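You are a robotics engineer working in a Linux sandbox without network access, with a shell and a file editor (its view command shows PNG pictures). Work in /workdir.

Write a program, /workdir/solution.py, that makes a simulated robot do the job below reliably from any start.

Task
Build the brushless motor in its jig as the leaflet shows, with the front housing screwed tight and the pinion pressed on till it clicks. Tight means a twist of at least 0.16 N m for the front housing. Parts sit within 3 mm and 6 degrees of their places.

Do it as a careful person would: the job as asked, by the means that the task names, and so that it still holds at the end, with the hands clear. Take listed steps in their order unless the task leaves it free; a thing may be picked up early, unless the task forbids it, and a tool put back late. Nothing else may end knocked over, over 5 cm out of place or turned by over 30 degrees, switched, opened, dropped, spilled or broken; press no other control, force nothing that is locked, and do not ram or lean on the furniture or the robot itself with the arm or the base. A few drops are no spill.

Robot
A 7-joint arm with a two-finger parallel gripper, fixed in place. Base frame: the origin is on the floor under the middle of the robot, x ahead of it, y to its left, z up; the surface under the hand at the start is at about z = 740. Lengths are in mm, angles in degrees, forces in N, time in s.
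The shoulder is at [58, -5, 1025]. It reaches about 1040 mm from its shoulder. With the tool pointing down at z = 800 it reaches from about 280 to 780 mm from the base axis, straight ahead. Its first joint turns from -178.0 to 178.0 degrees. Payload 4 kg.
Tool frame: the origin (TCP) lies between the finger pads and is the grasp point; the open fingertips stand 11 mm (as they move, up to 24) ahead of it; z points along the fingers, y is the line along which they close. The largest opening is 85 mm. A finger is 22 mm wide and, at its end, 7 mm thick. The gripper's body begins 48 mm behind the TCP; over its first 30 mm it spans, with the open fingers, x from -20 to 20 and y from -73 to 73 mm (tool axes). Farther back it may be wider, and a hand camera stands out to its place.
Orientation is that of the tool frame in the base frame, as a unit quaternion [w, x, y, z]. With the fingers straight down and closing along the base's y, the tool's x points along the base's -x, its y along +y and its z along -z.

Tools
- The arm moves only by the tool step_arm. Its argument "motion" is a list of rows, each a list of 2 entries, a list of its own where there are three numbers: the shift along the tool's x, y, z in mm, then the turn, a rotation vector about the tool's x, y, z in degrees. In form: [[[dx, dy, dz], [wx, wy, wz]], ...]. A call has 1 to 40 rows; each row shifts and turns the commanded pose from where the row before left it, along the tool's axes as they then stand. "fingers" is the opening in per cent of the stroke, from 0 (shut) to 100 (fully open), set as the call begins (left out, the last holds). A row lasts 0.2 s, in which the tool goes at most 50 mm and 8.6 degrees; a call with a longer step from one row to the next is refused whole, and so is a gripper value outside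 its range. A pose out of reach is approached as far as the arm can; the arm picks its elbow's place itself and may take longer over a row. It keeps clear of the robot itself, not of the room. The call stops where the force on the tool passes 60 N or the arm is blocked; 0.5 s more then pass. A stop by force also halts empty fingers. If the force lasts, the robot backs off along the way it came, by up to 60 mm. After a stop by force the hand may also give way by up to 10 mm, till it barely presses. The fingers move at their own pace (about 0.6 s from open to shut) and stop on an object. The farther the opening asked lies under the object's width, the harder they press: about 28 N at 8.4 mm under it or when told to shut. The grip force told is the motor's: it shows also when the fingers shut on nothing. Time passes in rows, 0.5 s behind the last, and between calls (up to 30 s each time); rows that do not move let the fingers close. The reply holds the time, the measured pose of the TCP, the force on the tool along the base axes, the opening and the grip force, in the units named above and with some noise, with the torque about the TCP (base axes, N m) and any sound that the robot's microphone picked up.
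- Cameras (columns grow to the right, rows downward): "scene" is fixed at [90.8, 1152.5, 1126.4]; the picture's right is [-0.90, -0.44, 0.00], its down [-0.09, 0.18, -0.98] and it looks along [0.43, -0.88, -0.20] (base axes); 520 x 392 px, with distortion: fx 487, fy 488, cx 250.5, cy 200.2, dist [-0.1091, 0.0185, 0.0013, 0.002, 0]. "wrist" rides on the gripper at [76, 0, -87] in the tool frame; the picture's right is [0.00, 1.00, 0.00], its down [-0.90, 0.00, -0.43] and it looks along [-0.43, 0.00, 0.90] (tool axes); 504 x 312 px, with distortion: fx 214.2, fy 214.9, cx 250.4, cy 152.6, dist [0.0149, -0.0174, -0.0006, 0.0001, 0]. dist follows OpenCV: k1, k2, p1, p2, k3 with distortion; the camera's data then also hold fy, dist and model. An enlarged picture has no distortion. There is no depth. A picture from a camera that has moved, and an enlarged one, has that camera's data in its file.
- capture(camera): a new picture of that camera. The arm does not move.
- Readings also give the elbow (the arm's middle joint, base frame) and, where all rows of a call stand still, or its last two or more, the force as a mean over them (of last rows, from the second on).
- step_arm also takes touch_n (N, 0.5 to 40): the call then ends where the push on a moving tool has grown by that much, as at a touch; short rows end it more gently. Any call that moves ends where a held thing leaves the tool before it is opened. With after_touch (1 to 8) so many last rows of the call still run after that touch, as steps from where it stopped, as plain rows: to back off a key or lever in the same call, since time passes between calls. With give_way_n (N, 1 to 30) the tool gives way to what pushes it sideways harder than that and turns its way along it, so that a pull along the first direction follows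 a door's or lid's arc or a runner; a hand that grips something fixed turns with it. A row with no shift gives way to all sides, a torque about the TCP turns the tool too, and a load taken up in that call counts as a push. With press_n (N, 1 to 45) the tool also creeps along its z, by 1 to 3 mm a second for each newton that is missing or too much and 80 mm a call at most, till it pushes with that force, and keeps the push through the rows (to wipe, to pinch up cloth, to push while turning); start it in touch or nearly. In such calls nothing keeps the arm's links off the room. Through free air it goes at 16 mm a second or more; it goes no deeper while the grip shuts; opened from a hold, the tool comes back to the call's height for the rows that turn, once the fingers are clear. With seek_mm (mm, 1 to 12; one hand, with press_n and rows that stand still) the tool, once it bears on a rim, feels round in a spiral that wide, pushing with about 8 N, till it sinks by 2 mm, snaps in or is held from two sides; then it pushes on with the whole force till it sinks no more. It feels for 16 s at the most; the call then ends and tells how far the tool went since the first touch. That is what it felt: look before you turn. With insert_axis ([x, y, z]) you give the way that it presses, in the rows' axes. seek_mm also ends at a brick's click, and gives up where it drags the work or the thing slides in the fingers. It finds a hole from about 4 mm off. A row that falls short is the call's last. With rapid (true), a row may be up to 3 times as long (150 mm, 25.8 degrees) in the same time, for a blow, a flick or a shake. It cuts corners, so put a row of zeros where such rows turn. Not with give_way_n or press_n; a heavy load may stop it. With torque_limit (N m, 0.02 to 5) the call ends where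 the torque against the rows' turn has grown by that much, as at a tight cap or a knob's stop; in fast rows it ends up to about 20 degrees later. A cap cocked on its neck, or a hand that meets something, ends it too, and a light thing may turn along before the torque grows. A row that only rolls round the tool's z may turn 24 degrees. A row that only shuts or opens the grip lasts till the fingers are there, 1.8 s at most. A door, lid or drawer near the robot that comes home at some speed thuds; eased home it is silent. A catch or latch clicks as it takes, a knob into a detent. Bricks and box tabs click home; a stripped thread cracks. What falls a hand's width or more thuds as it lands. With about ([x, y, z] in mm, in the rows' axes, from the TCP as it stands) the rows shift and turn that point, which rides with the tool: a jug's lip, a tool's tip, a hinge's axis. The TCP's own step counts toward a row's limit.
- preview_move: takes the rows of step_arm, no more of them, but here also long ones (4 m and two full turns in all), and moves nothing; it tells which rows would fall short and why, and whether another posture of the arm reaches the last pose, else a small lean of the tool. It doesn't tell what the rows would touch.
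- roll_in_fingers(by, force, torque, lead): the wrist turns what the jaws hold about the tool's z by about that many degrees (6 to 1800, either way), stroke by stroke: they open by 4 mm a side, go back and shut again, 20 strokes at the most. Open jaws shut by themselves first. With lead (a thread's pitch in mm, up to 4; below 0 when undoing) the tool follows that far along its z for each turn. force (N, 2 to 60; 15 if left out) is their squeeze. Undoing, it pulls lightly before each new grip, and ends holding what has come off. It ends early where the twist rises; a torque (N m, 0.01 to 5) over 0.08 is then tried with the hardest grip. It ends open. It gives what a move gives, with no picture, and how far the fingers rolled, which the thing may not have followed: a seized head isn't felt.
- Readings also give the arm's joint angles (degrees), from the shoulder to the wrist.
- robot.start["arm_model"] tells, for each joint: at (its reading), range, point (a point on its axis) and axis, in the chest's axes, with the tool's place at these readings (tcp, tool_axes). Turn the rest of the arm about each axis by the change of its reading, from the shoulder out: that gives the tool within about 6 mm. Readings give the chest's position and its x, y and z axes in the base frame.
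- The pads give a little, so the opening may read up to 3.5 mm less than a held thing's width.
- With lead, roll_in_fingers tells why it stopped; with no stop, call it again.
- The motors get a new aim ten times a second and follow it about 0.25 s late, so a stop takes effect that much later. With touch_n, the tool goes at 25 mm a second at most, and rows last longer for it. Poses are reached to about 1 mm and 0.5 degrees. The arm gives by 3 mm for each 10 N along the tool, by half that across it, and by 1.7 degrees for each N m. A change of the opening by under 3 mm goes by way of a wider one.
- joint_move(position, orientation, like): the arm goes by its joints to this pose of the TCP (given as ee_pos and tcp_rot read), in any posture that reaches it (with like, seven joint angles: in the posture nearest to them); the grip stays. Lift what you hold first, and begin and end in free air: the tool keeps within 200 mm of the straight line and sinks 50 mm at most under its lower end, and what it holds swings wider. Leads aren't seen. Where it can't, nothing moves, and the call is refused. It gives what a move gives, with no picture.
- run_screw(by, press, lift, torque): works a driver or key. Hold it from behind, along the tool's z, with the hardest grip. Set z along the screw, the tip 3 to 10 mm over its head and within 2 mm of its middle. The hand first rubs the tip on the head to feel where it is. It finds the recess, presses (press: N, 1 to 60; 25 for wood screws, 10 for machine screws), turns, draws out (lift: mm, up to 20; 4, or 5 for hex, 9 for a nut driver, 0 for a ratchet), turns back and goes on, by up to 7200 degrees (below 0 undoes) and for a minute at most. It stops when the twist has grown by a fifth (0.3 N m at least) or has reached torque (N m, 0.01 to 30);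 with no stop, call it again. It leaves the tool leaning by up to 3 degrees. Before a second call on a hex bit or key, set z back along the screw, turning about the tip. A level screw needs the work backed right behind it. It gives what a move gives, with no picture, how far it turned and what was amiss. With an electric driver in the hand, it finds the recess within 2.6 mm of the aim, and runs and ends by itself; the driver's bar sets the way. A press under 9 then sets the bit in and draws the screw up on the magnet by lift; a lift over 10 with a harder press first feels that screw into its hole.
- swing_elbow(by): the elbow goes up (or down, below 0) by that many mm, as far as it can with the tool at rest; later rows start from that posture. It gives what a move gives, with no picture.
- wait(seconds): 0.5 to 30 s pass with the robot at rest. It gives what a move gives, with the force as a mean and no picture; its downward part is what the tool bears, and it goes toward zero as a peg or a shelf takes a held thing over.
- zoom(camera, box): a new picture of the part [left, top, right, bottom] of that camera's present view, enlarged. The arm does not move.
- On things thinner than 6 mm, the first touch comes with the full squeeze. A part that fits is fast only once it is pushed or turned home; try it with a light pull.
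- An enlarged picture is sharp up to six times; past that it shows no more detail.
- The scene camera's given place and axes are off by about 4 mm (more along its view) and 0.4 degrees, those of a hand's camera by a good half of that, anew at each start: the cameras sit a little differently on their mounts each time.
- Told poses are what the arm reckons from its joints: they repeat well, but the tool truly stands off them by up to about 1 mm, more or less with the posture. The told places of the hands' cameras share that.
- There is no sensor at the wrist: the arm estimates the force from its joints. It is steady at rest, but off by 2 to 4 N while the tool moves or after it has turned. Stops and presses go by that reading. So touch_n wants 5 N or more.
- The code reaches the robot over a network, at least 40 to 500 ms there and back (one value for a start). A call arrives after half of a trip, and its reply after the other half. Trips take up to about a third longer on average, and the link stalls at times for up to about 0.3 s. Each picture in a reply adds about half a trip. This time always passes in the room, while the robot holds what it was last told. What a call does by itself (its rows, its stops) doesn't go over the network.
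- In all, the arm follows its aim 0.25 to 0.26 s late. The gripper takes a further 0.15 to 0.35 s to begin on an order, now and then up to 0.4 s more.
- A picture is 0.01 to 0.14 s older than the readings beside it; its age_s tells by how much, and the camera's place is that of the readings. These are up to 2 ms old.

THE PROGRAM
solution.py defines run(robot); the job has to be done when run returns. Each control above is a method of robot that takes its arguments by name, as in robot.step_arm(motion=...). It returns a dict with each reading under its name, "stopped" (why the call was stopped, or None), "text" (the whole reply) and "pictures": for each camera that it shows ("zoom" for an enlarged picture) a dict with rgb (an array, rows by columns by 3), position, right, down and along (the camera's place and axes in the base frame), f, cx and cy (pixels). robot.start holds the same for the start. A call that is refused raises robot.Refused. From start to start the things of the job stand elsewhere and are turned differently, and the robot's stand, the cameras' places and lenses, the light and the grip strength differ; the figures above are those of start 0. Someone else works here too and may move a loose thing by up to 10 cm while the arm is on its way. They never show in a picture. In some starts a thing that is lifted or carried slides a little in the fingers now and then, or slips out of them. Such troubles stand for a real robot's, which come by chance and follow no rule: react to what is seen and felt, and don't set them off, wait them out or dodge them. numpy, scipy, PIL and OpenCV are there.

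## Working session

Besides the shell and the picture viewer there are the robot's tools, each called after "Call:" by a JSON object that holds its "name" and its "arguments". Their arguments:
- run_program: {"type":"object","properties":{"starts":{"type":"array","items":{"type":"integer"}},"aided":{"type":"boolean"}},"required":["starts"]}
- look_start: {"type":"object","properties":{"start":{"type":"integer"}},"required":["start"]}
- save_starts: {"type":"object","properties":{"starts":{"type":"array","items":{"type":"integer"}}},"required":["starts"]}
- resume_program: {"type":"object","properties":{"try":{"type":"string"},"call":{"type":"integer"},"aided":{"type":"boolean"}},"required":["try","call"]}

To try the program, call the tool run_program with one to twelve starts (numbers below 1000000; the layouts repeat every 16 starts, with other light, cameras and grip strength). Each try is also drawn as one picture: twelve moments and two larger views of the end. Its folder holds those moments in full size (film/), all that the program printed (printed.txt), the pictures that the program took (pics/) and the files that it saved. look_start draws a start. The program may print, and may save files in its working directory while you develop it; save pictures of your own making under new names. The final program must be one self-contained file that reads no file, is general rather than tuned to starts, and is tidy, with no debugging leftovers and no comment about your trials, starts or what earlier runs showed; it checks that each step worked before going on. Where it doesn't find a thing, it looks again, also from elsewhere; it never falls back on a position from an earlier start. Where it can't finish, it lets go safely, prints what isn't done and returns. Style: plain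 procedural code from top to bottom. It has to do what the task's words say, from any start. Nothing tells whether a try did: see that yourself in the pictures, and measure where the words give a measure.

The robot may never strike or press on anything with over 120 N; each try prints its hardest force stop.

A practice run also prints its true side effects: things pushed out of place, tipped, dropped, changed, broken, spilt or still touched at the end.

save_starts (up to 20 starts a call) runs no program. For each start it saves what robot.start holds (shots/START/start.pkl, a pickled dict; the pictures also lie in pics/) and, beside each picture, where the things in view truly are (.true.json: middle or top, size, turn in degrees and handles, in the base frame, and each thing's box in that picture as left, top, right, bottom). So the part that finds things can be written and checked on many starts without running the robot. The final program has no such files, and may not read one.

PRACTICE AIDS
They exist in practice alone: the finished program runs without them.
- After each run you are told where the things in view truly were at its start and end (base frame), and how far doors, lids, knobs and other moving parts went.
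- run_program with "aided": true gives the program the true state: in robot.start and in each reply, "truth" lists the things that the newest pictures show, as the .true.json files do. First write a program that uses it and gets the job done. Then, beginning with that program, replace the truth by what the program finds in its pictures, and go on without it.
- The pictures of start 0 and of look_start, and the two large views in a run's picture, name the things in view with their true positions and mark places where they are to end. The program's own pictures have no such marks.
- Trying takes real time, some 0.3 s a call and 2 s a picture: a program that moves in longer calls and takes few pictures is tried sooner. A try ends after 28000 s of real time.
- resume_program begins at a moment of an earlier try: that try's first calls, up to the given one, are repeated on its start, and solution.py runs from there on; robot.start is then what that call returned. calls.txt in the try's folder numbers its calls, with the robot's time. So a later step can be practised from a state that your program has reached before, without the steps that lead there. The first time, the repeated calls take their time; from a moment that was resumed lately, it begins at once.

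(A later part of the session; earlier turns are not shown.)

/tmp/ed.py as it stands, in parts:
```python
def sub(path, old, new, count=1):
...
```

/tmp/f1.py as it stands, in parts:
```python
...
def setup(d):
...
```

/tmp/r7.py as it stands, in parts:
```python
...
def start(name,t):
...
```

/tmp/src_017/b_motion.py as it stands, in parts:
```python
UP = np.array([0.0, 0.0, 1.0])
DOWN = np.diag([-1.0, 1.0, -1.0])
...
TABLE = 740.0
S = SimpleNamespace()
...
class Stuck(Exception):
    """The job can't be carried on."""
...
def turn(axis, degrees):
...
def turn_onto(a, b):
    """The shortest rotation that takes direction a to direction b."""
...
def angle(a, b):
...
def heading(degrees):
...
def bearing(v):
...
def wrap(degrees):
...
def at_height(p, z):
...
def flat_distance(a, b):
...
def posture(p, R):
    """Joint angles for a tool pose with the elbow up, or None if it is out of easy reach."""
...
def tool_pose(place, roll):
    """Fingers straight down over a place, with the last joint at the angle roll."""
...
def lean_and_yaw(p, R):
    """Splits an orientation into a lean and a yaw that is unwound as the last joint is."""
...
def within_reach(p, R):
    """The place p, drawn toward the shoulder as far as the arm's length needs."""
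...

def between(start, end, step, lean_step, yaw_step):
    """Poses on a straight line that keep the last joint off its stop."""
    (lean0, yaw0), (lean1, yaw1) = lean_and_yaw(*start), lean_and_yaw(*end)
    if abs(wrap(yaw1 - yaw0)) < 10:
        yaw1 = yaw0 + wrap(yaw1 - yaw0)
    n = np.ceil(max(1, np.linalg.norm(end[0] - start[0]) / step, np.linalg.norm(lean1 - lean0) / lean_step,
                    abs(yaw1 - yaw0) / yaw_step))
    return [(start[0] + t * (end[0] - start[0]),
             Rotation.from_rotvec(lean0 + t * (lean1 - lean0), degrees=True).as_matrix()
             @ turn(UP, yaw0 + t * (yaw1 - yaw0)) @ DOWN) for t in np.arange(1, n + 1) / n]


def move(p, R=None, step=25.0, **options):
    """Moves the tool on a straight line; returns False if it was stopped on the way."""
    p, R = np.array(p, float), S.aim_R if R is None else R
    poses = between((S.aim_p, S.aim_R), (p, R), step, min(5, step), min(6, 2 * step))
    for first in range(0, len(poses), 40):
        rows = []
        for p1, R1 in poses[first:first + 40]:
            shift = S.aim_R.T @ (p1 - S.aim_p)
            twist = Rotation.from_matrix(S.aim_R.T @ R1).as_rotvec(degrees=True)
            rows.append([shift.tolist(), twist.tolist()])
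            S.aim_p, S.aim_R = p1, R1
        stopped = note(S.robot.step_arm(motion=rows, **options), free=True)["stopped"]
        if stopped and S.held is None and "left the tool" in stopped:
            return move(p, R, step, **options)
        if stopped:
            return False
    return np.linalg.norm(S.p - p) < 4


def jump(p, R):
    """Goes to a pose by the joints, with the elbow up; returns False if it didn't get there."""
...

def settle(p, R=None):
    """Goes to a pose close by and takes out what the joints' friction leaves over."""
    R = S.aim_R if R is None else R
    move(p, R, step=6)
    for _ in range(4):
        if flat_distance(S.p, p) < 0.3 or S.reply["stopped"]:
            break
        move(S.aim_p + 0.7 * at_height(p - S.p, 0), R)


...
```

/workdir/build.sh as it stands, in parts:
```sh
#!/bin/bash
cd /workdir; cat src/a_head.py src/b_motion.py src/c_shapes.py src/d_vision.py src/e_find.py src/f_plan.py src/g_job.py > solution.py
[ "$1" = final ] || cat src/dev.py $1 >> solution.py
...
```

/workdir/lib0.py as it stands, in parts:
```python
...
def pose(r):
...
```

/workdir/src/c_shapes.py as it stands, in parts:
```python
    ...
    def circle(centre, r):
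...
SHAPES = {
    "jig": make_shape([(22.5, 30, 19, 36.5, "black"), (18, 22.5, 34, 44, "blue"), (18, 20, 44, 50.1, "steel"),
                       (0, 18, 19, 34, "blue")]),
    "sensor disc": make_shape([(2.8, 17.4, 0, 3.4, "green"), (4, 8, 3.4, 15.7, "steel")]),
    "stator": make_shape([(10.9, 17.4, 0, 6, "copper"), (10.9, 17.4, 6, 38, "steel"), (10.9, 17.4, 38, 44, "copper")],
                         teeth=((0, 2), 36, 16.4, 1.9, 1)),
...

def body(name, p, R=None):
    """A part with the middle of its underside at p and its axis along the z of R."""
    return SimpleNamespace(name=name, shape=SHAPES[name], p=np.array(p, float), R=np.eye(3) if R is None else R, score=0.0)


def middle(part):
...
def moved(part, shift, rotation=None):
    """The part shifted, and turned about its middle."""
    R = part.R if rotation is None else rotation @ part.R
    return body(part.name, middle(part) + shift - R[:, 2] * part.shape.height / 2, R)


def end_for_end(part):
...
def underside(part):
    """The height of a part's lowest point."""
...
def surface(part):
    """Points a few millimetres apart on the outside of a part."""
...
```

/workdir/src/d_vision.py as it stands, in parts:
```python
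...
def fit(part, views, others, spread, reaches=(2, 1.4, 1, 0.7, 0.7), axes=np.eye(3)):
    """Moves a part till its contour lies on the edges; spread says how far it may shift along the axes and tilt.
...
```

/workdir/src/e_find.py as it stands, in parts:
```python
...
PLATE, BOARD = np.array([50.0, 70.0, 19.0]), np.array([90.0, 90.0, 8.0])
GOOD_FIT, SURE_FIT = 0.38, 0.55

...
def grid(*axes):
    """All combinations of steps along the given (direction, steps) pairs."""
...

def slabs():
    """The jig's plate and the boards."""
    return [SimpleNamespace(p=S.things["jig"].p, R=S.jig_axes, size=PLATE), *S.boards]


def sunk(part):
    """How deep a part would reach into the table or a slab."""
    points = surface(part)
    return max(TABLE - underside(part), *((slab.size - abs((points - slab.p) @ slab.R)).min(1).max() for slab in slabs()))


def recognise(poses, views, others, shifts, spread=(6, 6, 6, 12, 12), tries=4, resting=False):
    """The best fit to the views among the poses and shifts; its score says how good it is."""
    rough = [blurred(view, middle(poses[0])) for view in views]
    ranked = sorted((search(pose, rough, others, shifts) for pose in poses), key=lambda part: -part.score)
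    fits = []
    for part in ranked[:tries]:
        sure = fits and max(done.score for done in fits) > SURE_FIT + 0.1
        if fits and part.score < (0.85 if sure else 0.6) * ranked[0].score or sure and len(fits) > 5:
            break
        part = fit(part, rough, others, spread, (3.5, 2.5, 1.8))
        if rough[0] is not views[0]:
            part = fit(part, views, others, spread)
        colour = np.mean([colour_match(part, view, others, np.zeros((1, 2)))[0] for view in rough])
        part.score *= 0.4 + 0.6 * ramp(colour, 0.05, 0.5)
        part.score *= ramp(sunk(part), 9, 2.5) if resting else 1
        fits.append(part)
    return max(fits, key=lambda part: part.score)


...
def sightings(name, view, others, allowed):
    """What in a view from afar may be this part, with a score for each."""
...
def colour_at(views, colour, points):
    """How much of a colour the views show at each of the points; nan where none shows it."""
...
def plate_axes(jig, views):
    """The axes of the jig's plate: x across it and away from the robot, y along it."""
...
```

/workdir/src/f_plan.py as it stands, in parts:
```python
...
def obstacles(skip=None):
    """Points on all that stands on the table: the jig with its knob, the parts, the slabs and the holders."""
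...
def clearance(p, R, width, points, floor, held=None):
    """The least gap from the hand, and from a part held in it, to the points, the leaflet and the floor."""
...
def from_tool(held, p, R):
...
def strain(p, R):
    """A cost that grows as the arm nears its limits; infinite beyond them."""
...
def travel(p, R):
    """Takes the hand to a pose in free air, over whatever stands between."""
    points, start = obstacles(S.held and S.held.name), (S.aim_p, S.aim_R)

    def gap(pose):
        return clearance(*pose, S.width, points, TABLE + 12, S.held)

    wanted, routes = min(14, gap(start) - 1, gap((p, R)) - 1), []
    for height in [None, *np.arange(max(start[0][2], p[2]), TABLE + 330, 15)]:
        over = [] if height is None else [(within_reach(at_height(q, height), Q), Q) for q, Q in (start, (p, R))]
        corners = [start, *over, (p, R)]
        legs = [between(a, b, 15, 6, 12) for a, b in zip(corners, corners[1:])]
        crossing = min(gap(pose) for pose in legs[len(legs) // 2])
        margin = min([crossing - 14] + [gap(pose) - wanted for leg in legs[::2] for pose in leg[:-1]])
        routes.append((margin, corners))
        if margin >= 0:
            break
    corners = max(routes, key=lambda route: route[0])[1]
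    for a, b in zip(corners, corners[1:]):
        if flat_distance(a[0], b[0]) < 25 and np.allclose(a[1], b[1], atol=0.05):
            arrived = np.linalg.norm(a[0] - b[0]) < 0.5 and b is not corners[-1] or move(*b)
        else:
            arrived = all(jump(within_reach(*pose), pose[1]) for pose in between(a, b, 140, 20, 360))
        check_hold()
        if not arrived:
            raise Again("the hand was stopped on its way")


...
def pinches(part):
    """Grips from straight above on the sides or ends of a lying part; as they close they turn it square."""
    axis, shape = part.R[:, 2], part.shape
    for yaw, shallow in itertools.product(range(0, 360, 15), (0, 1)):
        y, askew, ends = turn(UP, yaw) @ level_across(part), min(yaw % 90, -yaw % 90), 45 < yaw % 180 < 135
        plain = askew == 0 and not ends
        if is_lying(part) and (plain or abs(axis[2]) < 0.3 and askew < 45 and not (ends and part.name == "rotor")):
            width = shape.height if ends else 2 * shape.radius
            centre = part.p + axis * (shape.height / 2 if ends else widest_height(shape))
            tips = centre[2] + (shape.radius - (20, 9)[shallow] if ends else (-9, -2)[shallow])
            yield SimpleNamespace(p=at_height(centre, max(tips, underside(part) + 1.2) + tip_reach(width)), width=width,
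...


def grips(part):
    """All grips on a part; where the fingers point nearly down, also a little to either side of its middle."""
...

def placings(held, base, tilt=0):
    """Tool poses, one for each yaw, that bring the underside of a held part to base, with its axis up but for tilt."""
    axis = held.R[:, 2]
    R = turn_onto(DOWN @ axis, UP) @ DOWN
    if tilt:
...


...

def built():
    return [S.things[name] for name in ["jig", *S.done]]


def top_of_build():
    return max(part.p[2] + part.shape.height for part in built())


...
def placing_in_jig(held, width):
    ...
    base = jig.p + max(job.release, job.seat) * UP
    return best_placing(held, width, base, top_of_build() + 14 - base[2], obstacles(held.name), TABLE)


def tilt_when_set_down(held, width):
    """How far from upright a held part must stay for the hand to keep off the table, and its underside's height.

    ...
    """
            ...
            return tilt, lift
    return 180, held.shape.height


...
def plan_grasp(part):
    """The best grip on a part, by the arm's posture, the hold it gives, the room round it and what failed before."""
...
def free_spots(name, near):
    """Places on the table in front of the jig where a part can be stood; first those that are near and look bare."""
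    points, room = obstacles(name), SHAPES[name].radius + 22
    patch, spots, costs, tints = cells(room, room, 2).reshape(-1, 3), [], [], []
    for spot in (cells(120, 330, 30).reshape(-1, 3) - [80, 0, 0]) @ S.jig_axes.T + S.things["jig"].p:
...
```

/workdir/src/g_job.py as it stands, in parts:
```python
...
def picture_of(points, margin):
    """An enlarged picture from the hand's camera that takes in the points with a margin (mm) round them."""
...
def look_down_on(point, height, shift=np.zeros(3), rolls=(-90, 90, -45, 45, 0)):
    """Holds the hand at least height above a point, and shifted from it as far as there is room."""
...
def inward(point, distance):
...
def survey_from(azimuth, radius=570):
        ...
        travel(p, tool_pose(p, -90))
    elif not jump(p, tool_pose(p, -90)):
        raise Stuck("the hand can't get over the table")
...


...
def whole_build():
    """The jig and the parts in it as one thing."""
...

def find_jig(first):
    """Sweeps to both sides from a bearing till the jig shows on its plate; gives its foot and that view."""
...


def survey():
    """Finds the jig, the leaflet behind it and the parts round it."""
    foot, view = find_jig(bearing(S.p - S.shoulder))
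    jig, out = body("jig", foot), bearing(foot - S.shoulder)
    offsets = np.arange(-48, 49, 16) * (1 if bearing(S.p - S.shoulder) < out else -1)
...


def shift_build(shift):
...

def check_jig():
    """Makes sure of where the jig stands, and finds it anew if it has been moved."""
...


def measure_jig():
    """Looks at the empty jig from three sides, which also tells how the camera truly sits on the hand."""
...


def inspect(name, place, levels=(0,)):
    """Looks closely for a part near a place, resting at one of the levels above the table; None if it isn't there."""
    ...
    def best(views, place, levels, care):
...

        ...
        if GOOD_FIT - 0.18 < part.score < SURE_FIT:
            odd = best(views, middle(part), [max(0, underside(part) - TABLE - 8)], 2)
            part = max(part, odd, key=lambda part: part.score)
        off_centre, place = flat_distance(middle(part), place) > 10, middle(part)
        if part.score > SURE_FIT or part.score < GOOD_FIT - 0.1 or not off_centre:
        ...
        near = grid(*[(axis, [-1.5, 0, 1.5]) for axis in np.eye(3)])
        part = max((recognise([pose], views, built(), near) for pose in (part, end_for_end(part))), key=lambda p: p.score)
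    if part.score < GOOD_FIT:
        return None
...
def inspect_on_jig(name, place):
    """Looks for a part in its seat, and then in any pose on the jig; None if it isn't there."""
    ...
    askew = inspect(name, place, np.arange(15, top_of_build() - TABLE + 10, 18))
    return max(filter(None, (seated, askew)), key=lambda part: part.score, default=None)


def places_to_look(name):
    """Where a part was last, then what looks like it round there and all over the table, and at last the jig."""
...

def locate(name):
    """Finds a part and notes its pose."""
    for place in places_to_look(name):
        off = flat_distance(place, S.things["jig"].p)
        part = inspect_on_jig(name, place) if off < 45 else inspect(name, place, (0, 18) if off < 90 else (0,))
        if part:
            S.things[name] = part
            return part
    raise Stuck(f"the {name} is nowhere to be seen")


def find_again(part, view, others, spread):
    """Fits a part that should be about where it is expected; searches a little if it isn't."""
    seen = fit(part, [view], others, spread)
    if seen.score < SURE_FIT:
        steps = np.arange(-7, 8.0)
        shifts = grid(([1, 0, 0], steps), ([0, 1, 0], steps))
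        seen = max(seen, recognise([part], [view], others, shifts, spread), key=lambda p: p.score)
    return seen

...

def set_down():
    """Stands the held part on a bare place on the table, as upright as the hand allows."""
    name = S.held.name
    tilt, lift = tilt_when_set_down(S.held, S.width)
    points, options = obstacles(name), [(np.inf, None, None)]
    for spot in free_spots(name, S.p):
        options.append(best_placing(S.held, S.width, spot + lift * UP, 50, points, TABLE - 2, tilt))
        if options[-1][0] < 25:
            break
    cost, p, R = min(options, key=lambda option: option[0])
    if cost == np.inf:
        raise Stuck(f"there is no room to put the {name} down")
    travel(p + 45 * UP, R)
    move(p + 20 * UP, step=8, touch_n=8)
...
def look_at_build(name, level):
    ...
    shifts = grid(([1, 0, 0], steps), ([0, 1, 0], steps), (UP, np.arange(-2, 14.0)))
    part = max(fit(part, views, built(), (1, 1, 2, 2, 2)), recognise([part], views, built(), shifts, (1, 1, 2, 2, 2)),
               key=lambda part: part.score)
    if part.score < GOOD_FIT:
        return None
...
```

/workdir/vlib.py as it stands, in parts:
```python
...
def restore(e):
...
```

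```bash
cd /workdir && W=220 ./ev.sh runs/019_start220 | head -70
```

```text
== runs/019_start220
  95.3 insp <sensor disc [549.3, 367.0, 756.3] tilt 0.0 b-166 s 0.71 err[0.3, -0.0, 0.3] t0 y97>
 105.7 pick RAISED Again('the sensor disc is no longer where it was')
 120.3 insp None
 144.7 insp <sensor disc [630.5, 360.0, 755.9] tilt 0.0 b6 s 0.71 err[0.5, -0.0, -0.1] t0 y102>
 170.4 DROP sensor disc t 0.61 height 56
 203.2 insp <sensor disc [611.9, 253.0, 757.3] tilt 44.2 b90 s 0.58 err[-0.1, 0.0, 0.3] t43 y96>
 203.2    plan <grip w 16 slant 36 roll 15 open 32 cost 23>
 279.6 insp <stator [697.4, 143.2, 761.5] tilt 0.0 b88 s 0.63 err[0.4, 0.2, -0.5] t0 y179>
 314.7 DROP stator t 0.18 height 40
 330.0 insp None
 355.3 insp <stator [706.5, 159.7, 761.5] tilt 0.0 b122 s 0.63 err[0.5, 0.7, -0.5] t0 y166>
 387.9    #176 joint_move  [706.7, 160.3, 866.9] F [1.6, -2.0, 0.1] Mz -0.05 w 0.0 25.0 q [14, 58, 2, 44, -2, 78, -89] stopped: the held thing left the tool; the commanded pose is now the measured one
 390.6 aim_over_jig RAISED Again('the stator slipped out of the fingers')
 403.4 insp None
 428.9 insp <stator [681.0, 293.8, 756.9] tilt 90.0 b23 s 0.73 err[-0.0, -0.2, -0.1] t90 y113>
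 428.9    plan <grip w 44 slant 0 roll -92 open 70 cost 249>  
 469.3 set_down  -> None  
 492.9 insp <stator [462.9, 274.3, 757.2] tilt 90.0 b-58 s 0.71 err[-0.1, 0.3, -0.8] t90 y-149>
 492.9    plan <grip w 35 slant 36 roll -40 open 51 cost 64>  
 538.2 set_down  -> None  
 546.5 insp <stator [489.3, 264.7, 761.5] tilt 0.0 b153 s 0.61 err[0.3, 0.7, -0.5] t180 y-103>
 608.3 insp <rotor [589.8, -178.3, 776.6] tilt 0.0 b162 s 0.71 err[0.8, -0.3, -0.4] t0 y-131>
 640.7 DROP rotor t 0.71 height 79
 653.0 insp None
 689.0 insp <rotor [627.8, 76.7, 749.2] tilt 90.0 b-24 s 0.57 err[-0.2, 0.7, -0.8] t90 y-114>
 689.0    plan None
 717.8 insp <rotor [628.0, 76.8, 749.2] tilt 90.0 b-23 s 0.51 err[0.0, 0.8, -0.8] t90 y-114>
 717.8    plan None
 745.1 insp <rotor [627.9, 77.1, 749.3] tilt 90.0 b-23 s 0.50 err[-0.1, 1.1, -0.7] t90 y-114>
 745.1    plan None
 773.6 insp <rotor [627.6, 76.7, 749.5] tilt 90.0 b-24 s 0.60 err[-0.4, 0.7, -0.5] t90 y-114>
 773.6    plan None
 803.6 insp <rotor [627.9, 76.9, 749.2] tilt 90.0 b-23 s 0.51 err[-0.1, 0.9, -0.8] t90 y-114>
 803.6    plan None
 832.0 insp <rotor [627.7, 76.7, 749.6] tilt 90.0 b-24 s 0.58 err[-0.3, 0.7, -0.4] t90 y-114>
 832.0    plan None
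 860.0 insp <rotor [627.8, 76.7, 749.2] tilt 90.0 b-24 s 0.58 err[-0.2, 0.7, -0.8] t90 y-114>
 860.0    plan None
 888.5 insp <rotor [627.7, 76.6, 749.4] tilt 90.0 b-24 s 0.58 err[-0.3, 0.6, -0.6] t90 y-114>
 888.5    plan None
 918.2 insp <rotor [627.8, 76.8, 749.3] tilt 90.0 b-24 s 0.59 err[-0.2, 0.8, -0.7] t90 y-114>
 918.2    plan None
 952.9 insp <rotor [627.9, 76.7, 749.3] tilt 90.0 b-24 s 0.59 err[-0.1, 0.7, -0.7] t90 y-114>
 952.9    plan None
 984.7 insp <rotor [627.6, 76.8, 749.4] tilt 90.0 b-23 s 0.51 err[-0.4, 0.8, -0.6] t90 y-114>
 984.7    plan None
1018.3 insp <rotor [628.0, 76.8, 749.2] tilt 90.0 b-23 s 0.50 err[-0.0, 0.8, -0.8] t90 y-114>
1018.3    plan None
1052.2 insp <rotor [627.9, 76.9, 749.4] tilt 90.0 b-23 s 0.49 err[-0.1, 0.9, -0.6] t90 y-114>
1052.2    plan None
1088.4 insp <rotor [627.8, 76.7, 749.4] tilt 90.0 b-24 s 0.59 err[-0.2, 0.7, -0.6] t90 y-114>
1088.4    plan None
1122.0 insp <rotor [627.9, 76.8, 749.2] tilt 90.0 b-23 s 0.51 err[-0.1, 0.8, -0.8] t90 y-114>
1122.0    plan None
1155.9 insp <rotor [627.7, 76.6, 749.3] tilt 90.0 b-24 s 0.58 err[-0.3, 0.6, -0.7] t90 y-114>
1155.9    plan None
1194.3 insp <rotor [628.0, 77.0, 749.2] tilt 90.0 b-23 s 0.51 err[-0.0, 1.0, -0.8] t90 y-114>
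1194.3    plan None
1233.9 insp <rotor [627.9, 76.9, 749.2] tilt 90.0 b-23 s 0.52 err[-0.1, 0.9, -0.8] t90 y-114>
1233.9    plan None
1270.3 insp <rotor [627.6, 76.8, 749.3] tilt 90.0 b-24 s 0.59 err[-0.4, 0.8, -0.7] t90 y-114>
1270.3    plan None
1270.3 STUCK the rotor doesn't go into its place
1283.8 insp <cooling fan [516.7, -56.8, 761.6] tilt 0.0 b68 s 0.82 err[-0.3, -0.8, 0.6] t0 y-99>
1317.3 DROP cooling fan t 1.00 height 88
1337.6 insp <front housing [614.8, -26.3, 775.8] tilt 0.0 b68 s 0.72 err[0.8, -0.3, -0.2] t0 y-24>
1368.7 DROP front housing t 0.64 height 79
1382.0 insp None
1477.7 insp <front housing [569.2, 46.9, 770.6] tilt 90.0 b-73 s 0.76 err[0.2, -0.1, -0.4] t90 y17>
```

```bash
cd /workdir && cat > /tmp/g1.py <<'EOF'
exec(open('/tmp/f1.py').read().split("if __name__")[0])
d='runs/019_start220'; L=setup(d)
k=[i for i,e in enumerate(L) if 'rotor' in e['things'] and abs(e['things']['rotor'][0][2]-749)<2 and abs(e['things']['rotor'][1][2,2])<0.2]
e=L[k[5]]; restore(e); part=S.things['rotor']; print(middle(part), part.R[:,2])
others, own = obstacles(part.name), surface(part)
others = others[others[:, 2] > underside(part) + 4]
res=[]
for grip in grips(part):
    st=max(strain(grip.p, grip.R), strain(grip.p + 30 * UP, grip.R))
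    way = [grip.p - back * grip.R[:, 2] for back in (0, 20, 45)]
    for spare in (16,8,26):
        o=grip.width+spare
        res.append((min(clearance(p, grip.R, o, others, -np.inf) for p in way), min(clearance(p, grip.R, o, own, -np.inf) for p in way), st, grip.width,o, angle(grip.R[:,2],-UP), grip.p))
for r in sorted(res,key=lambda r:-r[0])[:14]: print(np.round(r[:6],1), r[6].round(1))
im=np.full((800,800,3),255,np.uint8)
c=middle(part)
for P,col in ((others,(0,0,0)),(own,(0,0,255))):
    for q in P:
        u=((q-c)[:2]*4+400).astype(int); cv2.circle(im,(int(u[0]),int(800-u[1])),2,col if col[2] else (int(min(255,(q[2]-745)*10)),0,0),-1)
cv2.imwrite('pics/a.png',im)
EOF
rm -f pics/a.png; OMP_NUM_THREADS=1 python /tmp/g1.py
```

```text
[628.0240155   76.77507795 749.20007985] [ 9.19135064e-01 -3.93942552e-01  2.60526711e-06]
[-0.9  4.   3.8  5.  13.   0. ] [644.9  69.5 764.6]
[-0.9  4.   0.   5.  13.   0. ] [644.9  69.5 764.6]
[-1.4  4.   0.   5.  13.  15. ] [651.2  66.9 766.6]
[-1.4  4.   5.2  5.  13.  15. ] [651.2  66.9 766.6]
[-2.   6.4  inf  5.  31.  36. ] [664.9  61.  766.5]
[-2. 13. inf  5. 31. 28.] [661.8  62.3 766.9]
[-2.  4. inf  5. 31. 28.] [661.8  62.3 766.9]
[-2.1  6.4  inf  5.  21.  36. ] [664.9  61.  766.5]
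[-2.1  4.   3.8  5.  13.   0. ] [650.4  67.2 764.6]
[-2.1  4.   0.   5.  13.   0. ] [650.4  67.2 764.6]
[-2.1  4.   inf  5.  21.  28. ] [661.8  62.3 766.9]
[-2.1  8.   inf  5.  21.  28. ] [661.8  62.3 766.9]
[-2.4 13.   0.   5.  31.  15. ] [661.8  62.3 766.6]
[-2.4 13.   5.3  5.  31.  15. ] [661.8  62.3 766.6]
```

View /workdir/pics/a.png

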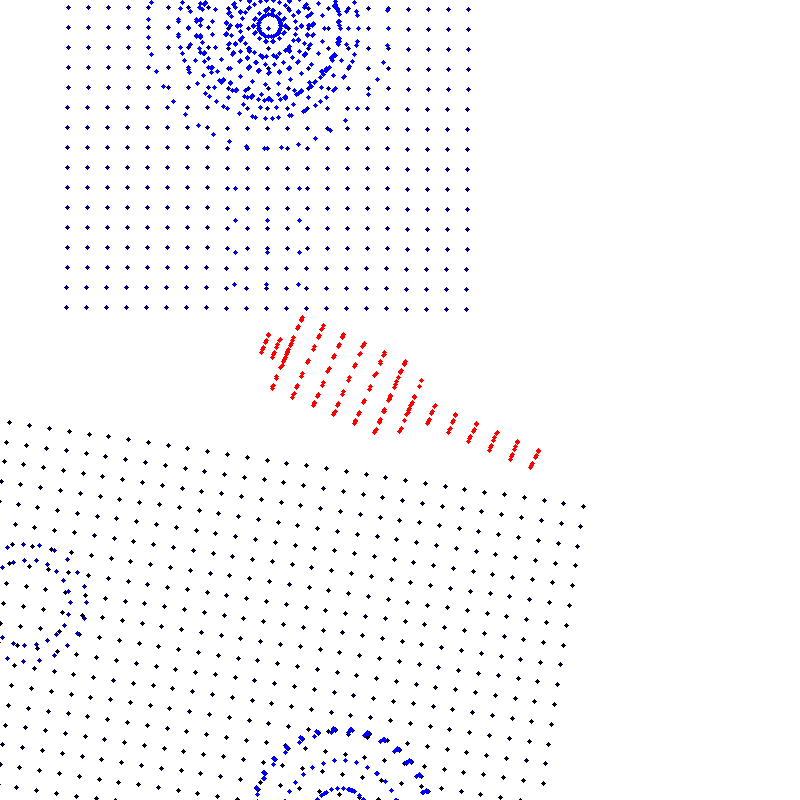

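```bash
cd /workdir && rm -rf /tmp/src_019 && cp -r src /tmp/src_019 && cat > /tmp/e1.py <<'EOF'
exec(open('/tmp/ed.py').read())
# 1: keep the score
sub('src/c_shapes.py','''def body(name, p, R=None):
    """A part with the middle of its underside at p and its axis along the z of R."""
    return SimpleNamespace(name=name, shape=SHAPES[name], p=np.array(p, float), R=np.eye(3) if R is None else R, score=0.0)
''','''def body(name, p, R=np.eye(3), score=0.0):
    """A part with the middle of its underside at p and its axis along the z of R; score tells how well it was seen."""
    return SimpleNamespace(name=name, shape=SHAPES[name], p=np.array(p, float), R=R, score=score)
''')
sub('src/c_shapes.py','''R[:, 2] * part.shape.height / 2, R)
''','''R[:, 2] * part.shape.height / 2, R, part.score)
''')
# 2: sunk into the build
between('src/e_find.py','def sunk(part):','def recognise','''def depth_in(part, points, hollow):
    """How deep the points reach into a part whose bore counts as no wider than hollow."""
    q = (points - part.p) @ part.R
    r, z = np.hypot(q[:, 0], q[:, 1]), q[:, 2]
    inner, outer, bottom, top = part.shape.rings.T[:, :, None]
    return np.min([r - np.minimum(inner, hollow), outer - r, z - bottom, top - z], 0).max()


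def sunk(part):
    """How deep a part would reach into the table, a slab or the build."""
    points, hollow = surface(part), 0 if "rotor" in S.done else 11 if "stator" in S.done else 18
    return max(TABLE - underside(part), *(depth_in(thing, points, hollow) for thing in built()),
               *((slab.size - abs((points - slab.p) @ slab.R)).min(1).max() for slab in slabs()))


''')
sub('src/f_plan.py','''def built():
    return [S.things[name] for name in ["jig", *S.done]]


''','')
sub('src/e_find.py','def slabs():','''def built():
    return [S.things[name] for name in ["jig", *S.done]]


def slabs():''')
sub('src/g_job.py','''        part = max((recognise([pose], views, built(), near) for pose in (part, end_for_end(part))), key=lambda p: p.score)
''','''        first, part = part, likeliest(recognise([pose], views, built(), near) for pose in (part, end_for_end(part)))
        part.score = max(part.score, (first.score + part.score) / 2)
''')
sub('src/e_find.py','def recognise(','''def likeliest(parts):
    return max(filter(None, parts), key=lambda part: part.score, default=None)


def recognise(''')
sub('src/e_find.py','    return max(fits, key=lambda part: part.score)','    return likeliest(fits)')
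sub('src/g_job.py','''            odd = best(views, middle(part), [max(0, underside(part) - TABLE - 8)], 2)
            part = max(part, odd, key=lambda part: part.score)
''','''            part = likeliest([part, best(views, middle(part), [max(0, underside(part) - TABLE - 8)], 2)])
''')
sub('src/g_job.py','''    return max(filter(None, (seated, askew)), key=lambda part: part.score, default=None)
''','''    return likeliest([seated, askew if askew and askew.score > FAIR_FIT else None])
''')
sub('src/e_find.py','GOOD_FIT, SURE_FIT = 0.38, 0.55','GOOD_FIT, FAIR_FIT, SURE_FIT = 0.38, 0.46, 0.55')
between('src/g_job.py','def locate(name):','def find_again','''def locate(name):
    """Finds a part and notes its pose; a doubtful match counts only if there is no better one anywhere."""
    part = None
    for place in places_to_look(name):
        off = flat_distance(place, S.things["jig"].p)
        if part is None or flat_distance(place, middle(part)) > 16:
            part = likeliest([part, inspect_on_jig(name, place) if off < 45 else inspect(name, place, (0, 18)[:1 + (off < 90)])])
        if part and part.score > FAIR_FIT:
            break
    if part is None:
        raise Stuck(f"the {name} is nowhere to be seen")
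    S.things[name] = part
    return part


''')
sub('src/g_job.py','''        seen = max(seen, recognise([part], [view], others, shifts, spread), key=lambda p: p.score)
''','''        seen = likeliest([seen, recognise([part], [view], others, shifts, spread)])
''')
sub('src/g_job.py','''    part = max(fit(part, views, built(), (1, 1, 2, 2, 2)), recognise([part], views, built(), shifts, (1, 1, 2, 2, 2)),
               key=lambda part: part.score)
''','''    spread = (1, 1, 2, 2, 2)
    part = likeliest([fit(part, views, built(), spread), recognise([part], views, built(), shifts, spread)])
''')
# 3: arcs, jig check
between('src/b_motion.py','def between(','def move(','''def between(start, end, step, lean_step, yaw_step):
    """Poses on a straight line, or on an arc round the robot if the way is long, that keep the last joint off its stop."""
    (lean0, yaw0), (lean1, yaw1) = lean_and_yaw(*start), lean_and_yaw(*end)
    if abs(wrap(yaw1 - yaw0)) < 10:
        yaw1 = yaw0 + wrap(yaw1 - yaw0)
    sweep = bearing(end[0] - S.shoulder) - bearing(start[0] - S.shoulder)
    sweep *= abs(sweep) > 45
    a, b = start[0] - S.shoulder, turn(UP, -sweep) @ (end[0] - S.shoulder)
    length = np.linalg.norm(b - a) + np.radians(abs(sweep)) * max(np.hypot(*a[:2]), np.hypot(*b[:2]))
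    n = np.ceil(max(1, length / step, np.linalg.norm(lean1 - lean0) / lean_step, abs(yaw1 - yaw0) / yaw_step))
    return [(S.shoulder + turn(UP, t * sweep) @ (a + t * (b - a)),
             Rotation.from_rotvec(lean0 + t * (lean1 - lean0), degrees=True).as_matrix()
             @ turn(UP, yaw0 + t * (yaw1 - yaw0)) @ DOWN) for t in np.arange(1, n + 1) / n]


''')
sub('src/b_motion.py','def settle(','''def fly(p, R):
    """Goes to a pose by the joints, in stages that keep close to the way."""
    return all(jump(within_reach(*pose), pose[1]) for pose in between((S.aim_p, S.aim_R), (p, R), 140, 20, 360))


def settle(''')
sub('src/f_plan.py','''            arrived = all(jump(within_reach(*pose), pose[1]) for pose in between(a, b, 140, 20, 360))
''','''            arrived = fly(*b)
''')
sub('src/g_job.py','    elif not jump(p, tool_pose(p, -90)):','    elif not fly(p, tool_pose(p, -90)):')
between('src/g_job.py','def find_jig(first):','def survey():','''def find_jig(first, sweep):
    """Sweeps to both sides from a bearing till the jig shows on its plate; gives its foot and that view."""
    corners = grid(([1, 0, 0], [-32, 32]), ([0, 1, 0], [-32, 32]), (UP, [PLATE[2]]))
    for azimuth in sorted(first + np.arange(-sweep, sweep + 1, 18), key=lambda a: abs(a - first) + abs(a) / 3):
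        if abs(azimuth) < 105:
            view = survey_from(azimuth)
            for jig in sorted(sightings(whole_build(), view, (), on_the_table), key=lambda jig: -jig.score):
                if jig.score > 0.33 and np.nansum(colour_at([view], "plate", jig.p + corners)) > 1.5:
                    return at_height(jig.p, TABLE), view
    return None, None


''')
sub('src/g_job.py','''    foot, view = find_jig(bearing(S.p - S.shoulder))
''','''    foot, view = find_jig(bearing(S.p - S.shoulder), 198)
    if view is None:
        raise Stuck("the jig is nowhere to be seen")
''')
between('src/g_job.py','def check_jig():','def measure_jig','''def build_near(foot):
    """Looks for the build close to a place, and notes where it stands; False if it doesn't show there."""
    build, steps = body(whole_build(), foot), np.arange(-15, 16, 1.5)
    look_down_on(foot, build.shape.height + 110, inward(foot, 45))
    view = picture_of(surface(build), 20)
    others = [from_tool(S.held, S.p, S.R)] if S.held else []
    shifts = grid(([1, 0, 0], steps), ([0, 1, 0], steps))
    seen = recognise([moved(build, dz * UP) for dz in (0, -4, 4)], [view], others, shifts, (3, 3, 1, 0.01, 0.01))
    if seen.score > GOOD_FIT:
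        shift_build(seen.p - S.things["jig"].p)
    return seen.score > GOOD_FIT


def check_jig():
    """Follows the jig if it has been moved; one that shows nowhere else is taken to be hidden by a part."""
    if not build_near(S.things["jig"].p):
        foot, view = find_jig(bearing(S.things["jig"].p - S.shoulder) + 4, 18)
        if view is not None and build_near(foot):
            S.jig_axes = plate_axes(S.things["jig"], [view])


''')
# 4: placings by the middle, look ahead
between('src/f_plan.py','def placings(','def top_of_build','''def placings(held, centre, tilt=0):
    """Tool poses, one for each yaw, that bring the middle of a held part to centre, with its axis up but for tilt."""
    R = turn_onto(DOWN @ held.R[:, 2], UP) @ DOWN
    if tilt:
        R = turn(np.cross(R[:, 2], -UP), tilt) @ R
    for yaw in range(0, 360, 15):
        Q = turn(UP, bearing(centre - S.shoulder) + yaw) @ R
        yield centre - Q @ middle(held), Q


def best_placing(held, width, centre, rise, points, floor, tilt=0):
    """The cheapest of the placings that can be reached from rise above, as (cost, p, R).

    A part that is laid down had best lie across the arm, where the hand can lean toward its end.
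    """
    options = [(np.inf, None, None)]
    for p, R in placings(held, centre, tilt):
        cost = max(strain(p, R), strain(p + rise * UP, R))
        gap = clearance(p, R, min(85, width + 8), points, floor) if cost < np.inf else 0
        if gap > 0.3:
            roll = abs(posture(p, R)[6] - S.reply["joint angles"][6])
            pointing = abs((R @ held.R[:, 2]) @ heading(bearing(centre - S.shoulder)))
            options.append((cost + max(0, 12 - gap) + roll / 60 + 12 * pointing, p, R))
    return min(options, key=lambda option: option[0])


''')
sub('src/f_plan.py','''    return best_placing(held, width, base, top_of_build() + 14 - base[2], obstacles(held.name), TABLE)
''','''    centre, rise = base + held.shape.height / 2 * UP, top_of_build() + 14 - base[2]
    return best_placing(held, width, centre, rise, obstacles(held.name), TABLE)
''')
sub('src/f_plan.py',"and its underside's height.","and its middle's height.")
sub('src/f_plan.py',"    return 180, held.shape.height\n","    return 180, held.shape.height / 2\n")
sub('src/f_plan.py','''    points, room = obstacles(name), SHAPES[name].radius + 22
''','''    points, room = obstacles(name), max(SHAPES[name].radius + 22, SHAPES[name].height / 2 + 8)
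''')
between('src/g_job.py','def set_down():','    cost, p, R = min(options','''def set_down():
    """Stands the held part on a bare place, as upright as the hand allows and where it can be gripped well."""
    name = S.held.name
    tilt, lift = tilt_when_set_down(S.held, S.width)
    points, options = obstacles(name), [(np.inf, None, None)]
    for spot in free_spots(name, S.p):
        cost, p, R = best_placing(S.held, S.width, spot + lift * UP, 50, points, TABLE - 2, tilt)
        if cost < np.inf:
            grip = plan_grasp(from_tool(S.held, p, R)) if tilt >= 90 else None
            options.append((cost + (0 if tilt < 90 else grip.cost / 5 if grip else 200), p, R))
        if options[-1][0] < 25 or len(options) > 12:
            break
''')
# 5: no askew pinch on the rotor; drag
sub('src/f_plan.py','''askew < 45 and not (ends and part.name == "rotor")):''','''askew < 45 and part.name != "rotor"):''')
EOF
python /tmp/e1.py && ./build.sh && cat /tmp/p1.py /tmp/p2.py; grep -n "plan_grasp" runs/019_*/dev.txt | sed -e 's/err.*> ->/ ->/' | awk -F'plan_grasp' '{print $2}' | grep -v "tilt 0.0" | cut -c1-150 | sort | uniq | head -90
```

```text
1716 solution.py
exec(open('/workdir/vlib.py').read())
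def setup(d):
    L=load(d); T=truths(d); S.survey=[vw(e) for e in L if e['tag']=='survey'][1:]; S.failed=[]; S.reply={'joint angles':[0,0,0,0,0,0,-90]}; S.held=None
    jig=from_truth(T['jig']); S.jig_axes=plate_axes(jig,S.survey); S.leaflet=leaflet_foot(jig,S.jig_axes,S.survey); S.boards=board_points(jig,S.jig_axes,S.survey)
    S.things={'jig':jig}; S.done=[]
    return L,T,jig
def desc(part,g):
    if g is None: return 'NONE'
    h=gripped(part,g.p,g.R); s='%d/%.0f w%d o%d c%.0f'%(lean_of(h),angle(g.R[:,2],-UP),g.width,g.opening-g.width,g.cost)
    if not goes_straight_in(h,1): s+=' T%d'%tilt_when_set_down(h,g.width)[0]
    return s
if __name__=='__main__':
  k=int(sys.argv[1])
  for d in RUNS[k::2]:
    L,T,jig=setup(d); t=time.time(); out=[]
    st=np.arange(-14,15,1.4); sh=grid(([1,0,0],st),([0,1,0],st),(UP,[-8,-4,0,4,9]))
    for n in STEPS:
        S.things[n]=from_truth(T[n])
        if T[n]['tilt']>1: S.things[n]=recognise(resting_poses(n,at_height(T[n]['centre'],748),1),[vw(e) for e in L if nm(e['tag'])==n],(),sh)
    for n in STEPS:
        out.append(n.split()[-1][:4]+' '+desc(S.things[n],plan_grasp(S.things[n]))); S.things[n]=body(n,jig.p+STEPS[n].seat*UP); S.done.append(n)
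    print(d[-3:],' | '.join(out),'%.0fs'%(time.time()-t),flush=True)
__name__='x'
exec(open('/tmp/p1.py').read())
from scipy.spatial import cKDTree
k=int(sys.argv[1]); rng=np.random.default_rng(k)
names=list(STEPS)
for d in RUNS[k::2][:4]:
    L,T,jig=setup(d)
    for n in names:
        S.done=names[:names.index(n)]; S.things={'jig':jig,**{m:body(m,jig.p+STEPS[m].seat*UP) for m in S.done}}
        O=obstacles(); out=[]; t=time.time()
        for trial in range(5):
            for _ in range(3000):
                onplate=trial==4
                place=jig.p+S.jig_axes@[rng.uniform(-90,190),rng.uniform(-130,130),19*onplate]
                P=resting_poses(n,place,1); tilt=rng.choice([0,90,90,90,180]) if n!='rotor' else 90
                P=[p for p in P if abs(angle(p.R[:,2],UP)-(128 if tilt==90 and n=='sensor disc' else tilt))<1]; part=P[rng.integers(len(P))]
                if n in REVERSIBLE and tilt==180: part=end_for_end(part)
                loc=abs((place-jig.p)@S.jig_axes)
                if onplate and (loc[0]>48 or loc[1]>68): continue
                if not onplate and loc[0]<50 and loc[1]<70: continue
                if np.hypot(*(S.boards-place)[:,:2].T).min()<5 or flat_distance(place,jig.p)<30: continue
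                Q=surface(part); B=np.concatenate([O[O[:,2]>place[2]+3]]+[O[(O[:,2]-dz>place[2])]-dz*UP for dz in (4,8,12,16)])
                gap=min(cKDTree(B).query(Q)[0].min()-2,leaflet_gap(Q).min())
                if 1<gap<4: break
            S.things[n]=part; g=plan_grasp(part)
            out.append('%s%d:%s'%('P' if onplate else 'L' if leaflet_gap(Q).min()<5 else '',tilt,desc(part,g)))
        print(d[-3:],n[-4:],' | '.join(out),'%.0fs'%(time.time()-t),flush=True)
 <cooling fan [535.9, -42.2, 754.5] tilt 90.0 b84 s 0.56  -> <grip w 30 slant 36 roll 38 open 46 cost 69>  
 <cooling fan [539.5, 33.4, 754.7] tilt 93.3 b-82 s 0.43  -> <grip w 30 slant 39 roll -37 open 46 cost 63>  
 <cooling fan [570.8, 2.9, 752.3] tilt 33.3 b91 s 0.76  -> <grip w 30 slant 18 roll -119 open 46 cost 29> (4.8s) 
 <cooling fan [590.6, 120.0, 784.2] tilt 169.1 b155 s 0.40  -> <grip w 30 slant 52 roll 32 open 56 cost 223>  
 <cooling fan [605.5, -44.5, 751.1] tilt 180.0 b67 s 0.78  -> <grip w 30 slant 20 roll -93 open 46 cost 280> (3.2s) 
 <cooling fan [605.9, -44.1, 751.3] tilt 180.0 b104 s 0.75  -> <grip w 30 slant 46 roll -140 open 46 cost 273> (2.0s) 
 <cooling fan [606.0, -43.9, 751.4] tilt 180.0 b80 s 0.76  -> <grip w 30 slant 46 roll -34 open 46 cost 248>  
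 <cooling fan [608.0, -83.0, 744.0] tilt 180.0 b123 s 0.83  -> <grip w 30 slant 20 roll 72 open 56 cost 297> (7.4s) 
 <front housing [267.4, -463.1, 762.5] tilt 90.0 b-153 s 0.68  -> <grip w 45 slant 36 roll -42 open 61 cost 62>  
 <front housing [344.5, -604.0, 770.0] tilt 90.0 b-120 s 0.65  -> <grip w 45 slant 0 roll 125 open 61 cost 236>  
 <front housing [477.8, 193.1, 763.4] tilt 90.0 b-145 s 0.76  -> <grip w 45 slant 15 roll 7 open 61 cost 242>  
 <front housing [500.2, 114.6, 762.7] tilt 90.0 b-72 s 0.60  -> <grip w 45 slant 36 roll -36 open 53 cost 112>  
 <front housing [534.1, -43.1, 762.0] tilt 90.0 b89 s 0.73  -> <grip w 45 slant 36 roll 39 open 61 cost 61>  
 <front housing [569.2, 46.9, 770.6] tilt 90.0 b-73 s 0.76  -> <grip w 45 slant 15 roll -57 open 71 cost 132>  
 <front housing [612.4, -209.5, 769.8] tilt 90.0 b-91 s 0.55  -> <grip w 45 slant 36 roll -48 open 53 cost 76>  
 <front housing [626.4, 33.4, 773.5] tilt 58.0 b89 s 0.78  -> <grip w 45 slant 0 roll 86 open 61 cost 55> (2.2s) 
 <front housing [631.9, 114.5, 762.4] tilt 90.0 b-58 s 0.78  -> <grip w 45 slant 36 roll -46 open 71 cost 79>  
 <front housing [632.6, 51.9, 762.4] tilt 90.0 b86 s 0.63  -> <grip w 45 slant 15 roll -118 open 61 cost 102>  
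 <front housing [682.7, -64.9, 776.4] tilt 138.8 b-84 s 0.60  -> <grip w 45 slant 11 roll -67 open 61 cost 245>  
 <heat sink [529.3, 261.9, 764.8] tilt 28.2 b180 s 0.87  -> <grip w 58 slant 13 roll 132 open 74 cost 14> (2.1s) 
 <heat sink [546.8, 235.6, 764.0] tilt 26.4 b139 s 0.82  -> <grip w 58 slant 26 roll -100 open 74 cost 8> (2.4s) 
 <heat sink [706.6, 476.5, 759.0] tilt 13.7 b14 s 0.00  -> <grip w 58 slant 17 roll -7 open 74 cost 53>  
 <pinion [336.6, -135.3, 750.0] tilt 90.0 b176 s 0.45  -> <grip w 20 slant 15 roll 11 open 36 cost 243>  
 <pinion [454.5, 22.0, 748.1] tilt 180.0 b137 s 0.66  -> <grip w 20 slant 38 roll -27 open 36 cost 257>  
 <pinion [454.9, 26.0, 748.3] tilt 175.0 b179 s 0.59  -> <grip w 20 slant 36 roll 31 open 36 cost 257>  
 <pinion [457.3, 30.5, 749.5] tilt 90.0 b92 s 0.55  -> <grip w 20 slant 36 roll 29 open 36 cost 62>  
 <pinion [464.7, -197.3, 750.3] tilt 90.0 b-115 s 0.67  -> <grip w 20 slant 36 roll -35 open 36 cost 61>  
 <pinion [467.3, 6.0, 747.5] tilt 180.0 b-20 s 0.65  -> <grip w 20 slant 38 roll 28 open 36 cost 257>  
 <pinion [520.7, 43.7, 749.5] tilt 90.0 b-83 s 0.47  -> <grip w 20 slant 36 roll -37 open 36 cost 62>  
 <pinion [545.0, -53.5, 749.5] tilt 90.0 b-98 s 0.50  -> <grip w 20 slant 36 roll -40 open 36 cost 62>  
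 <pinion [564.5, 22.7, 749.5] tilt 90.0 b-75 s 0.43  -> <grip w 20 slant 15 roll -56 open 28 cost 172>  
 <pinion [646.6, -52.4, 757.7] tilt 90.0 b-12 s 0.56  -> <grip w 20 slant 15 roll -5 open 36 cost 89>  
 <pinion [667.8, -73.7, 749.8] tilt 90.0 b-155 s 0.51  -> <grip w 16 slant 0 roll -73 open 32 cost 265> (5.3s) 
 <rotor [347.2, -414.8, 749.5] tilt 90.0 b30 s 0.56  -> <grip w 5 slant 28 roll -134 open 21 cost 50>  
 <rotor [388.9, -492.2, 770.2] tilt 84.0 b-32 s 0.64  -> <grip w 19 slant 21 roll -119 open 35 cost 250>  
 <rotor [496.6, -162.1, 749.2] tilt 90.0 b66 s 0.59  -> <grip w 5 slant 28 roll -138 open 21 cost 43>  
 <rotor [510.4, -294.7, 749.2] tilt 90.0 b-177 s 0.58  -> <grip w 5 slant 28 roll 128 open 21 cost 50>  
 <rotor [516.6, 86.8, 749.7] tilt 90.0 b97 s 0.57  -> <grip w 5 slant 28 roll -138 open 21 cost 63>  
 <rotor [523.8, -197.0, 749.5] tilt 90.0 b153 s 0.55  -> <grip w 5 slant 0 roll -4 open 21 cost 236>  
 <rotor [525.4, -295.3, 749.2] tilt 90.0 b5 s 0.55  -> <grip w 5 slant 28 roll -153 open 21 cost 45>  
 <rotor [529.2, 123.7, 749.8] tilt 90.0 b100 s 0.50  -> <grip w 5 slant 28 roll -136 open 21 cost 42>  
 <rotor [539.8, 87.2, 749.4] tilt 90.0 b98 s 0.38  -> <grip w 19 slant 0 roll 89 open 35 cost 236>  
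 <rotor [539.9, 87.9, 749.2] tilt 90.0 b98 s 0.39  -> <grip w 19 slant 0 roll 89 open 35 cost 236>  
 <rotor [540.3, 87.6, 749.5] tilt 90.0 b98 s 0.38  -> <grip w 19 slant 0 roll 89 open 35 cost 236>  
 <rotor [540.4, 88.4, 749.2] tilt 90.0 b97 s 0.39  -> <grip w 19 slant 0 roll 89 open 35 cost 236>  
 <rotor [540.7, 89.1, 749.2] tilt 90.0 b96 s 0.58  -> <grip w 19 slant 0 roll -92 open 35 cost 236>  
 <rotor [541.0, 87.4, 749.6] tilt 90.0 b96 s 0.57  -> <grip w 19 slant 0 roll -92 open 35 cost 236>  
 <rotor [541.4, 89.1, 749.6] tilt 90.0 b96 s 0.57  -> <grip w 19 slant 0 roll -93 open 35 cost 236>  
 <rotor [541.5, 87.8, 749.7] tilt 90.0 b96 s 0.56  -> <grip w 19 slant 0 roll -92 open 35 cost 236>  
 <rotor [542.2, 76.8, 749.9] tilt 90.0 b79 s 0.55  -> <grip w 19 slant 28 roll -50 open 35 cost 248>  
 <rotor [544.8, 85.9, 749.6] tilt 90.0 b98 s 0.53  -> <grip w 19 slant 0 roll 60 open 35 cost 259>  
 <rotor [592.3, 280.9, 767.1] tilt 90.0 b116 s 0.66  -> <grip w 5 slant 36 roll -126 open 21 cost 41>  
 <rotor [594.5, 127.3, 817.6] tilt 131.9 b108 s 0.44  -> <grip w 19 slant 27 roll 63 open 45 cost 276>  
 <rotor [602.6, 103.7, 840.7] tilt 47.5 b-70 s 0.68  -> <grip w 5 slant 38 roll -51 open 21 cost 19>  
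 <rotor [627.6, 76.7, 749.5] tilt 90.0 b-24 s 0.60  -> None (3.1s) 
 <rotor [627.6, 76.8, 749.3] tilt 90.0 b-24 s 0.59  -> None (6.2s) 
 <rotor [627.6, 76.8, 749.4] tilt 90.0 b-23 s 0.51  -> None (4.3s) 
 <rotor [627.7, 76.6, 749.3] tilt 90.0 b-24 s 0.58  -> None (5.3s) 
 <rotor [627.7, 76.6, 749.4] tilt 90.0 b-24 s 0.58  -> None (3.5s) 
 <rotor [627.7, 76.7, 749.6] tilt 90.0 b-24 s 0.58  -> None (3.1s) 
 <rotor [627.8, 76.7, 749.2] tilt 90.0 b-24 s 0.57  -> None (3.0s) 
 <rotor [627.8, 76.7, 749.2] tilt 90.0 b-24 s 0.58  -> None (3.3s) 
 <rotor [627.8, 76.7, 749.4] tilt 90.0 b-24 s 0.59  -> None (4.9s) 
 <rotor [627.8, 76.8, 749.3] tilt 90.0 b-24 s 0.59  -> None (4.1s) 
 <rotor [627.9, 76.7, 749.3] tilt 90.0 b-24 s 0.59  -> None (4.6s) 
 <rotor [627.9, 76.8, 749.2] tilt 90.0 b-23 s 0.51  -> None (3.9s) 
 <rotor [627.9, 76.9, 749.2] tilt 90.0 b-23 s 0.51  -> None (3.1s) 
 <rotor [627.9, 76.9, 749.2] tilt 90.0 b-23 s 0.52  -> None (5.2s) 
 <rotor [627.9, 76.9, 749.4] tilt 90.0 b-23 s 0.49  -> None (4.9s) 
 <rotor [627.9, 77.1, 749.3] tilt 90.0 b-23 s 0.50  -> None (3.3s) 
 <rotor [628.0, 76.8, 749.2] tilt 90.0 b-23 s 0.50  -> None (3.9s) 
 <rotor [628.0, 76.8, 749.2] tilt 90.0 b-23 s 0.51  -> None (2.9s) 
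 <rotor [628.0, 77.0, 749.2] tilt 90.0 b-23 s 0.51  -> None (6.0s) 
 <rotor [643.2, 122.5, 809.8] tilt 167.4 b150 s 0.42  -> <grip w 19 slant 20 roll 90 open 45 cost 295> (2.2s) 
 <rotor [646.0, 117.9, 808.5] tilt 163.8 b-69 s 0.39  -> <grip w 19 slant 25 roll 108 open 45 cost 293>  
 <rotor [646.9, 117.4, 807.9] tilt 161.1 b-64 s 0.40  -> <grip w 19 slant 19 roll 120 open 45 cost 292> (1.9s) 
 <rotor [684.6, 31.1, 750.1] tilt 90.0 b117 s 0.51  -> <grip w 19 slant 0 roll 116 open 45 cost 286> (4.2s) 
 <rotor [704.9, 112.3, 757.3] tilt 73.8 b152 s 0.64  -> <grip w 19 slant 0 roll -7 open 35 cost 273>  
 <sensor disc [492.6, -542.2, 750.7] tilt 127.0 b-58 s 0.70  -> <grip w 34 slant 1 roll -6 open 50 cost 199>  
 <sensor disc [611.9, 253.0, 757.3] tilt 44.2 b90 s 0.58  -> <grip w 16 slant 36 roll 15 open 32 cost 23> (1.6s) 
 <sensor disc [633.7, 93.8, 774.3] tilt 35.1 b-39 s 0.55  -> <grip w 16 slant 31 roll -5 open 32 cost 19>  
 <sensor disc [656.3, 224.3, 757.3] tilt 44.6 b-0 s 0.63  -> <grip w 16 slant 1 roll -21 open 32 cost 52>  
 <sensor disc [695.6, 253.6, 752.8] tilt 18.4 b1 s 0.65  -> <grip w 16 slant 13 roll 30 open 32 cost 16>  
 <sensor disc [703.6, 350.6, 752.3] tilt 17.7 b10 s 0.61  -> <grip w 16 slant 12 roll -23 open 32 cost 52>  
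 <stator [394.9, -363.2, 757.1] tilt 90.0 b126 s 0.70  -> <grip w 35 slant 15 roll -21 open 51 cost 107>  
 <stator [462.9, 274.3, 757.2] tilt 90.0 b-58 s 0.71  -> <grip w 35 slant 36 roll -40 open 51 cost 64>  
 <stator [473.7, 170.0, 757.1] tilt 90.0 b11 s 0.66  -> <grip w 35 slant 36 roll -6 open 51 cost 67>  
 <stator [503.3, 205.7, 757.1] tilt 90.0 b19 s 0.70  -> <grip w 35 slant 15 roll -4 open 61 cost 159>  
 <stator [681.0, 293.8, 756.9] tilt 90.0 b23 s 0.73  -> <grip w 44 slant 0 roll -92 open 70 cost 249>  
```

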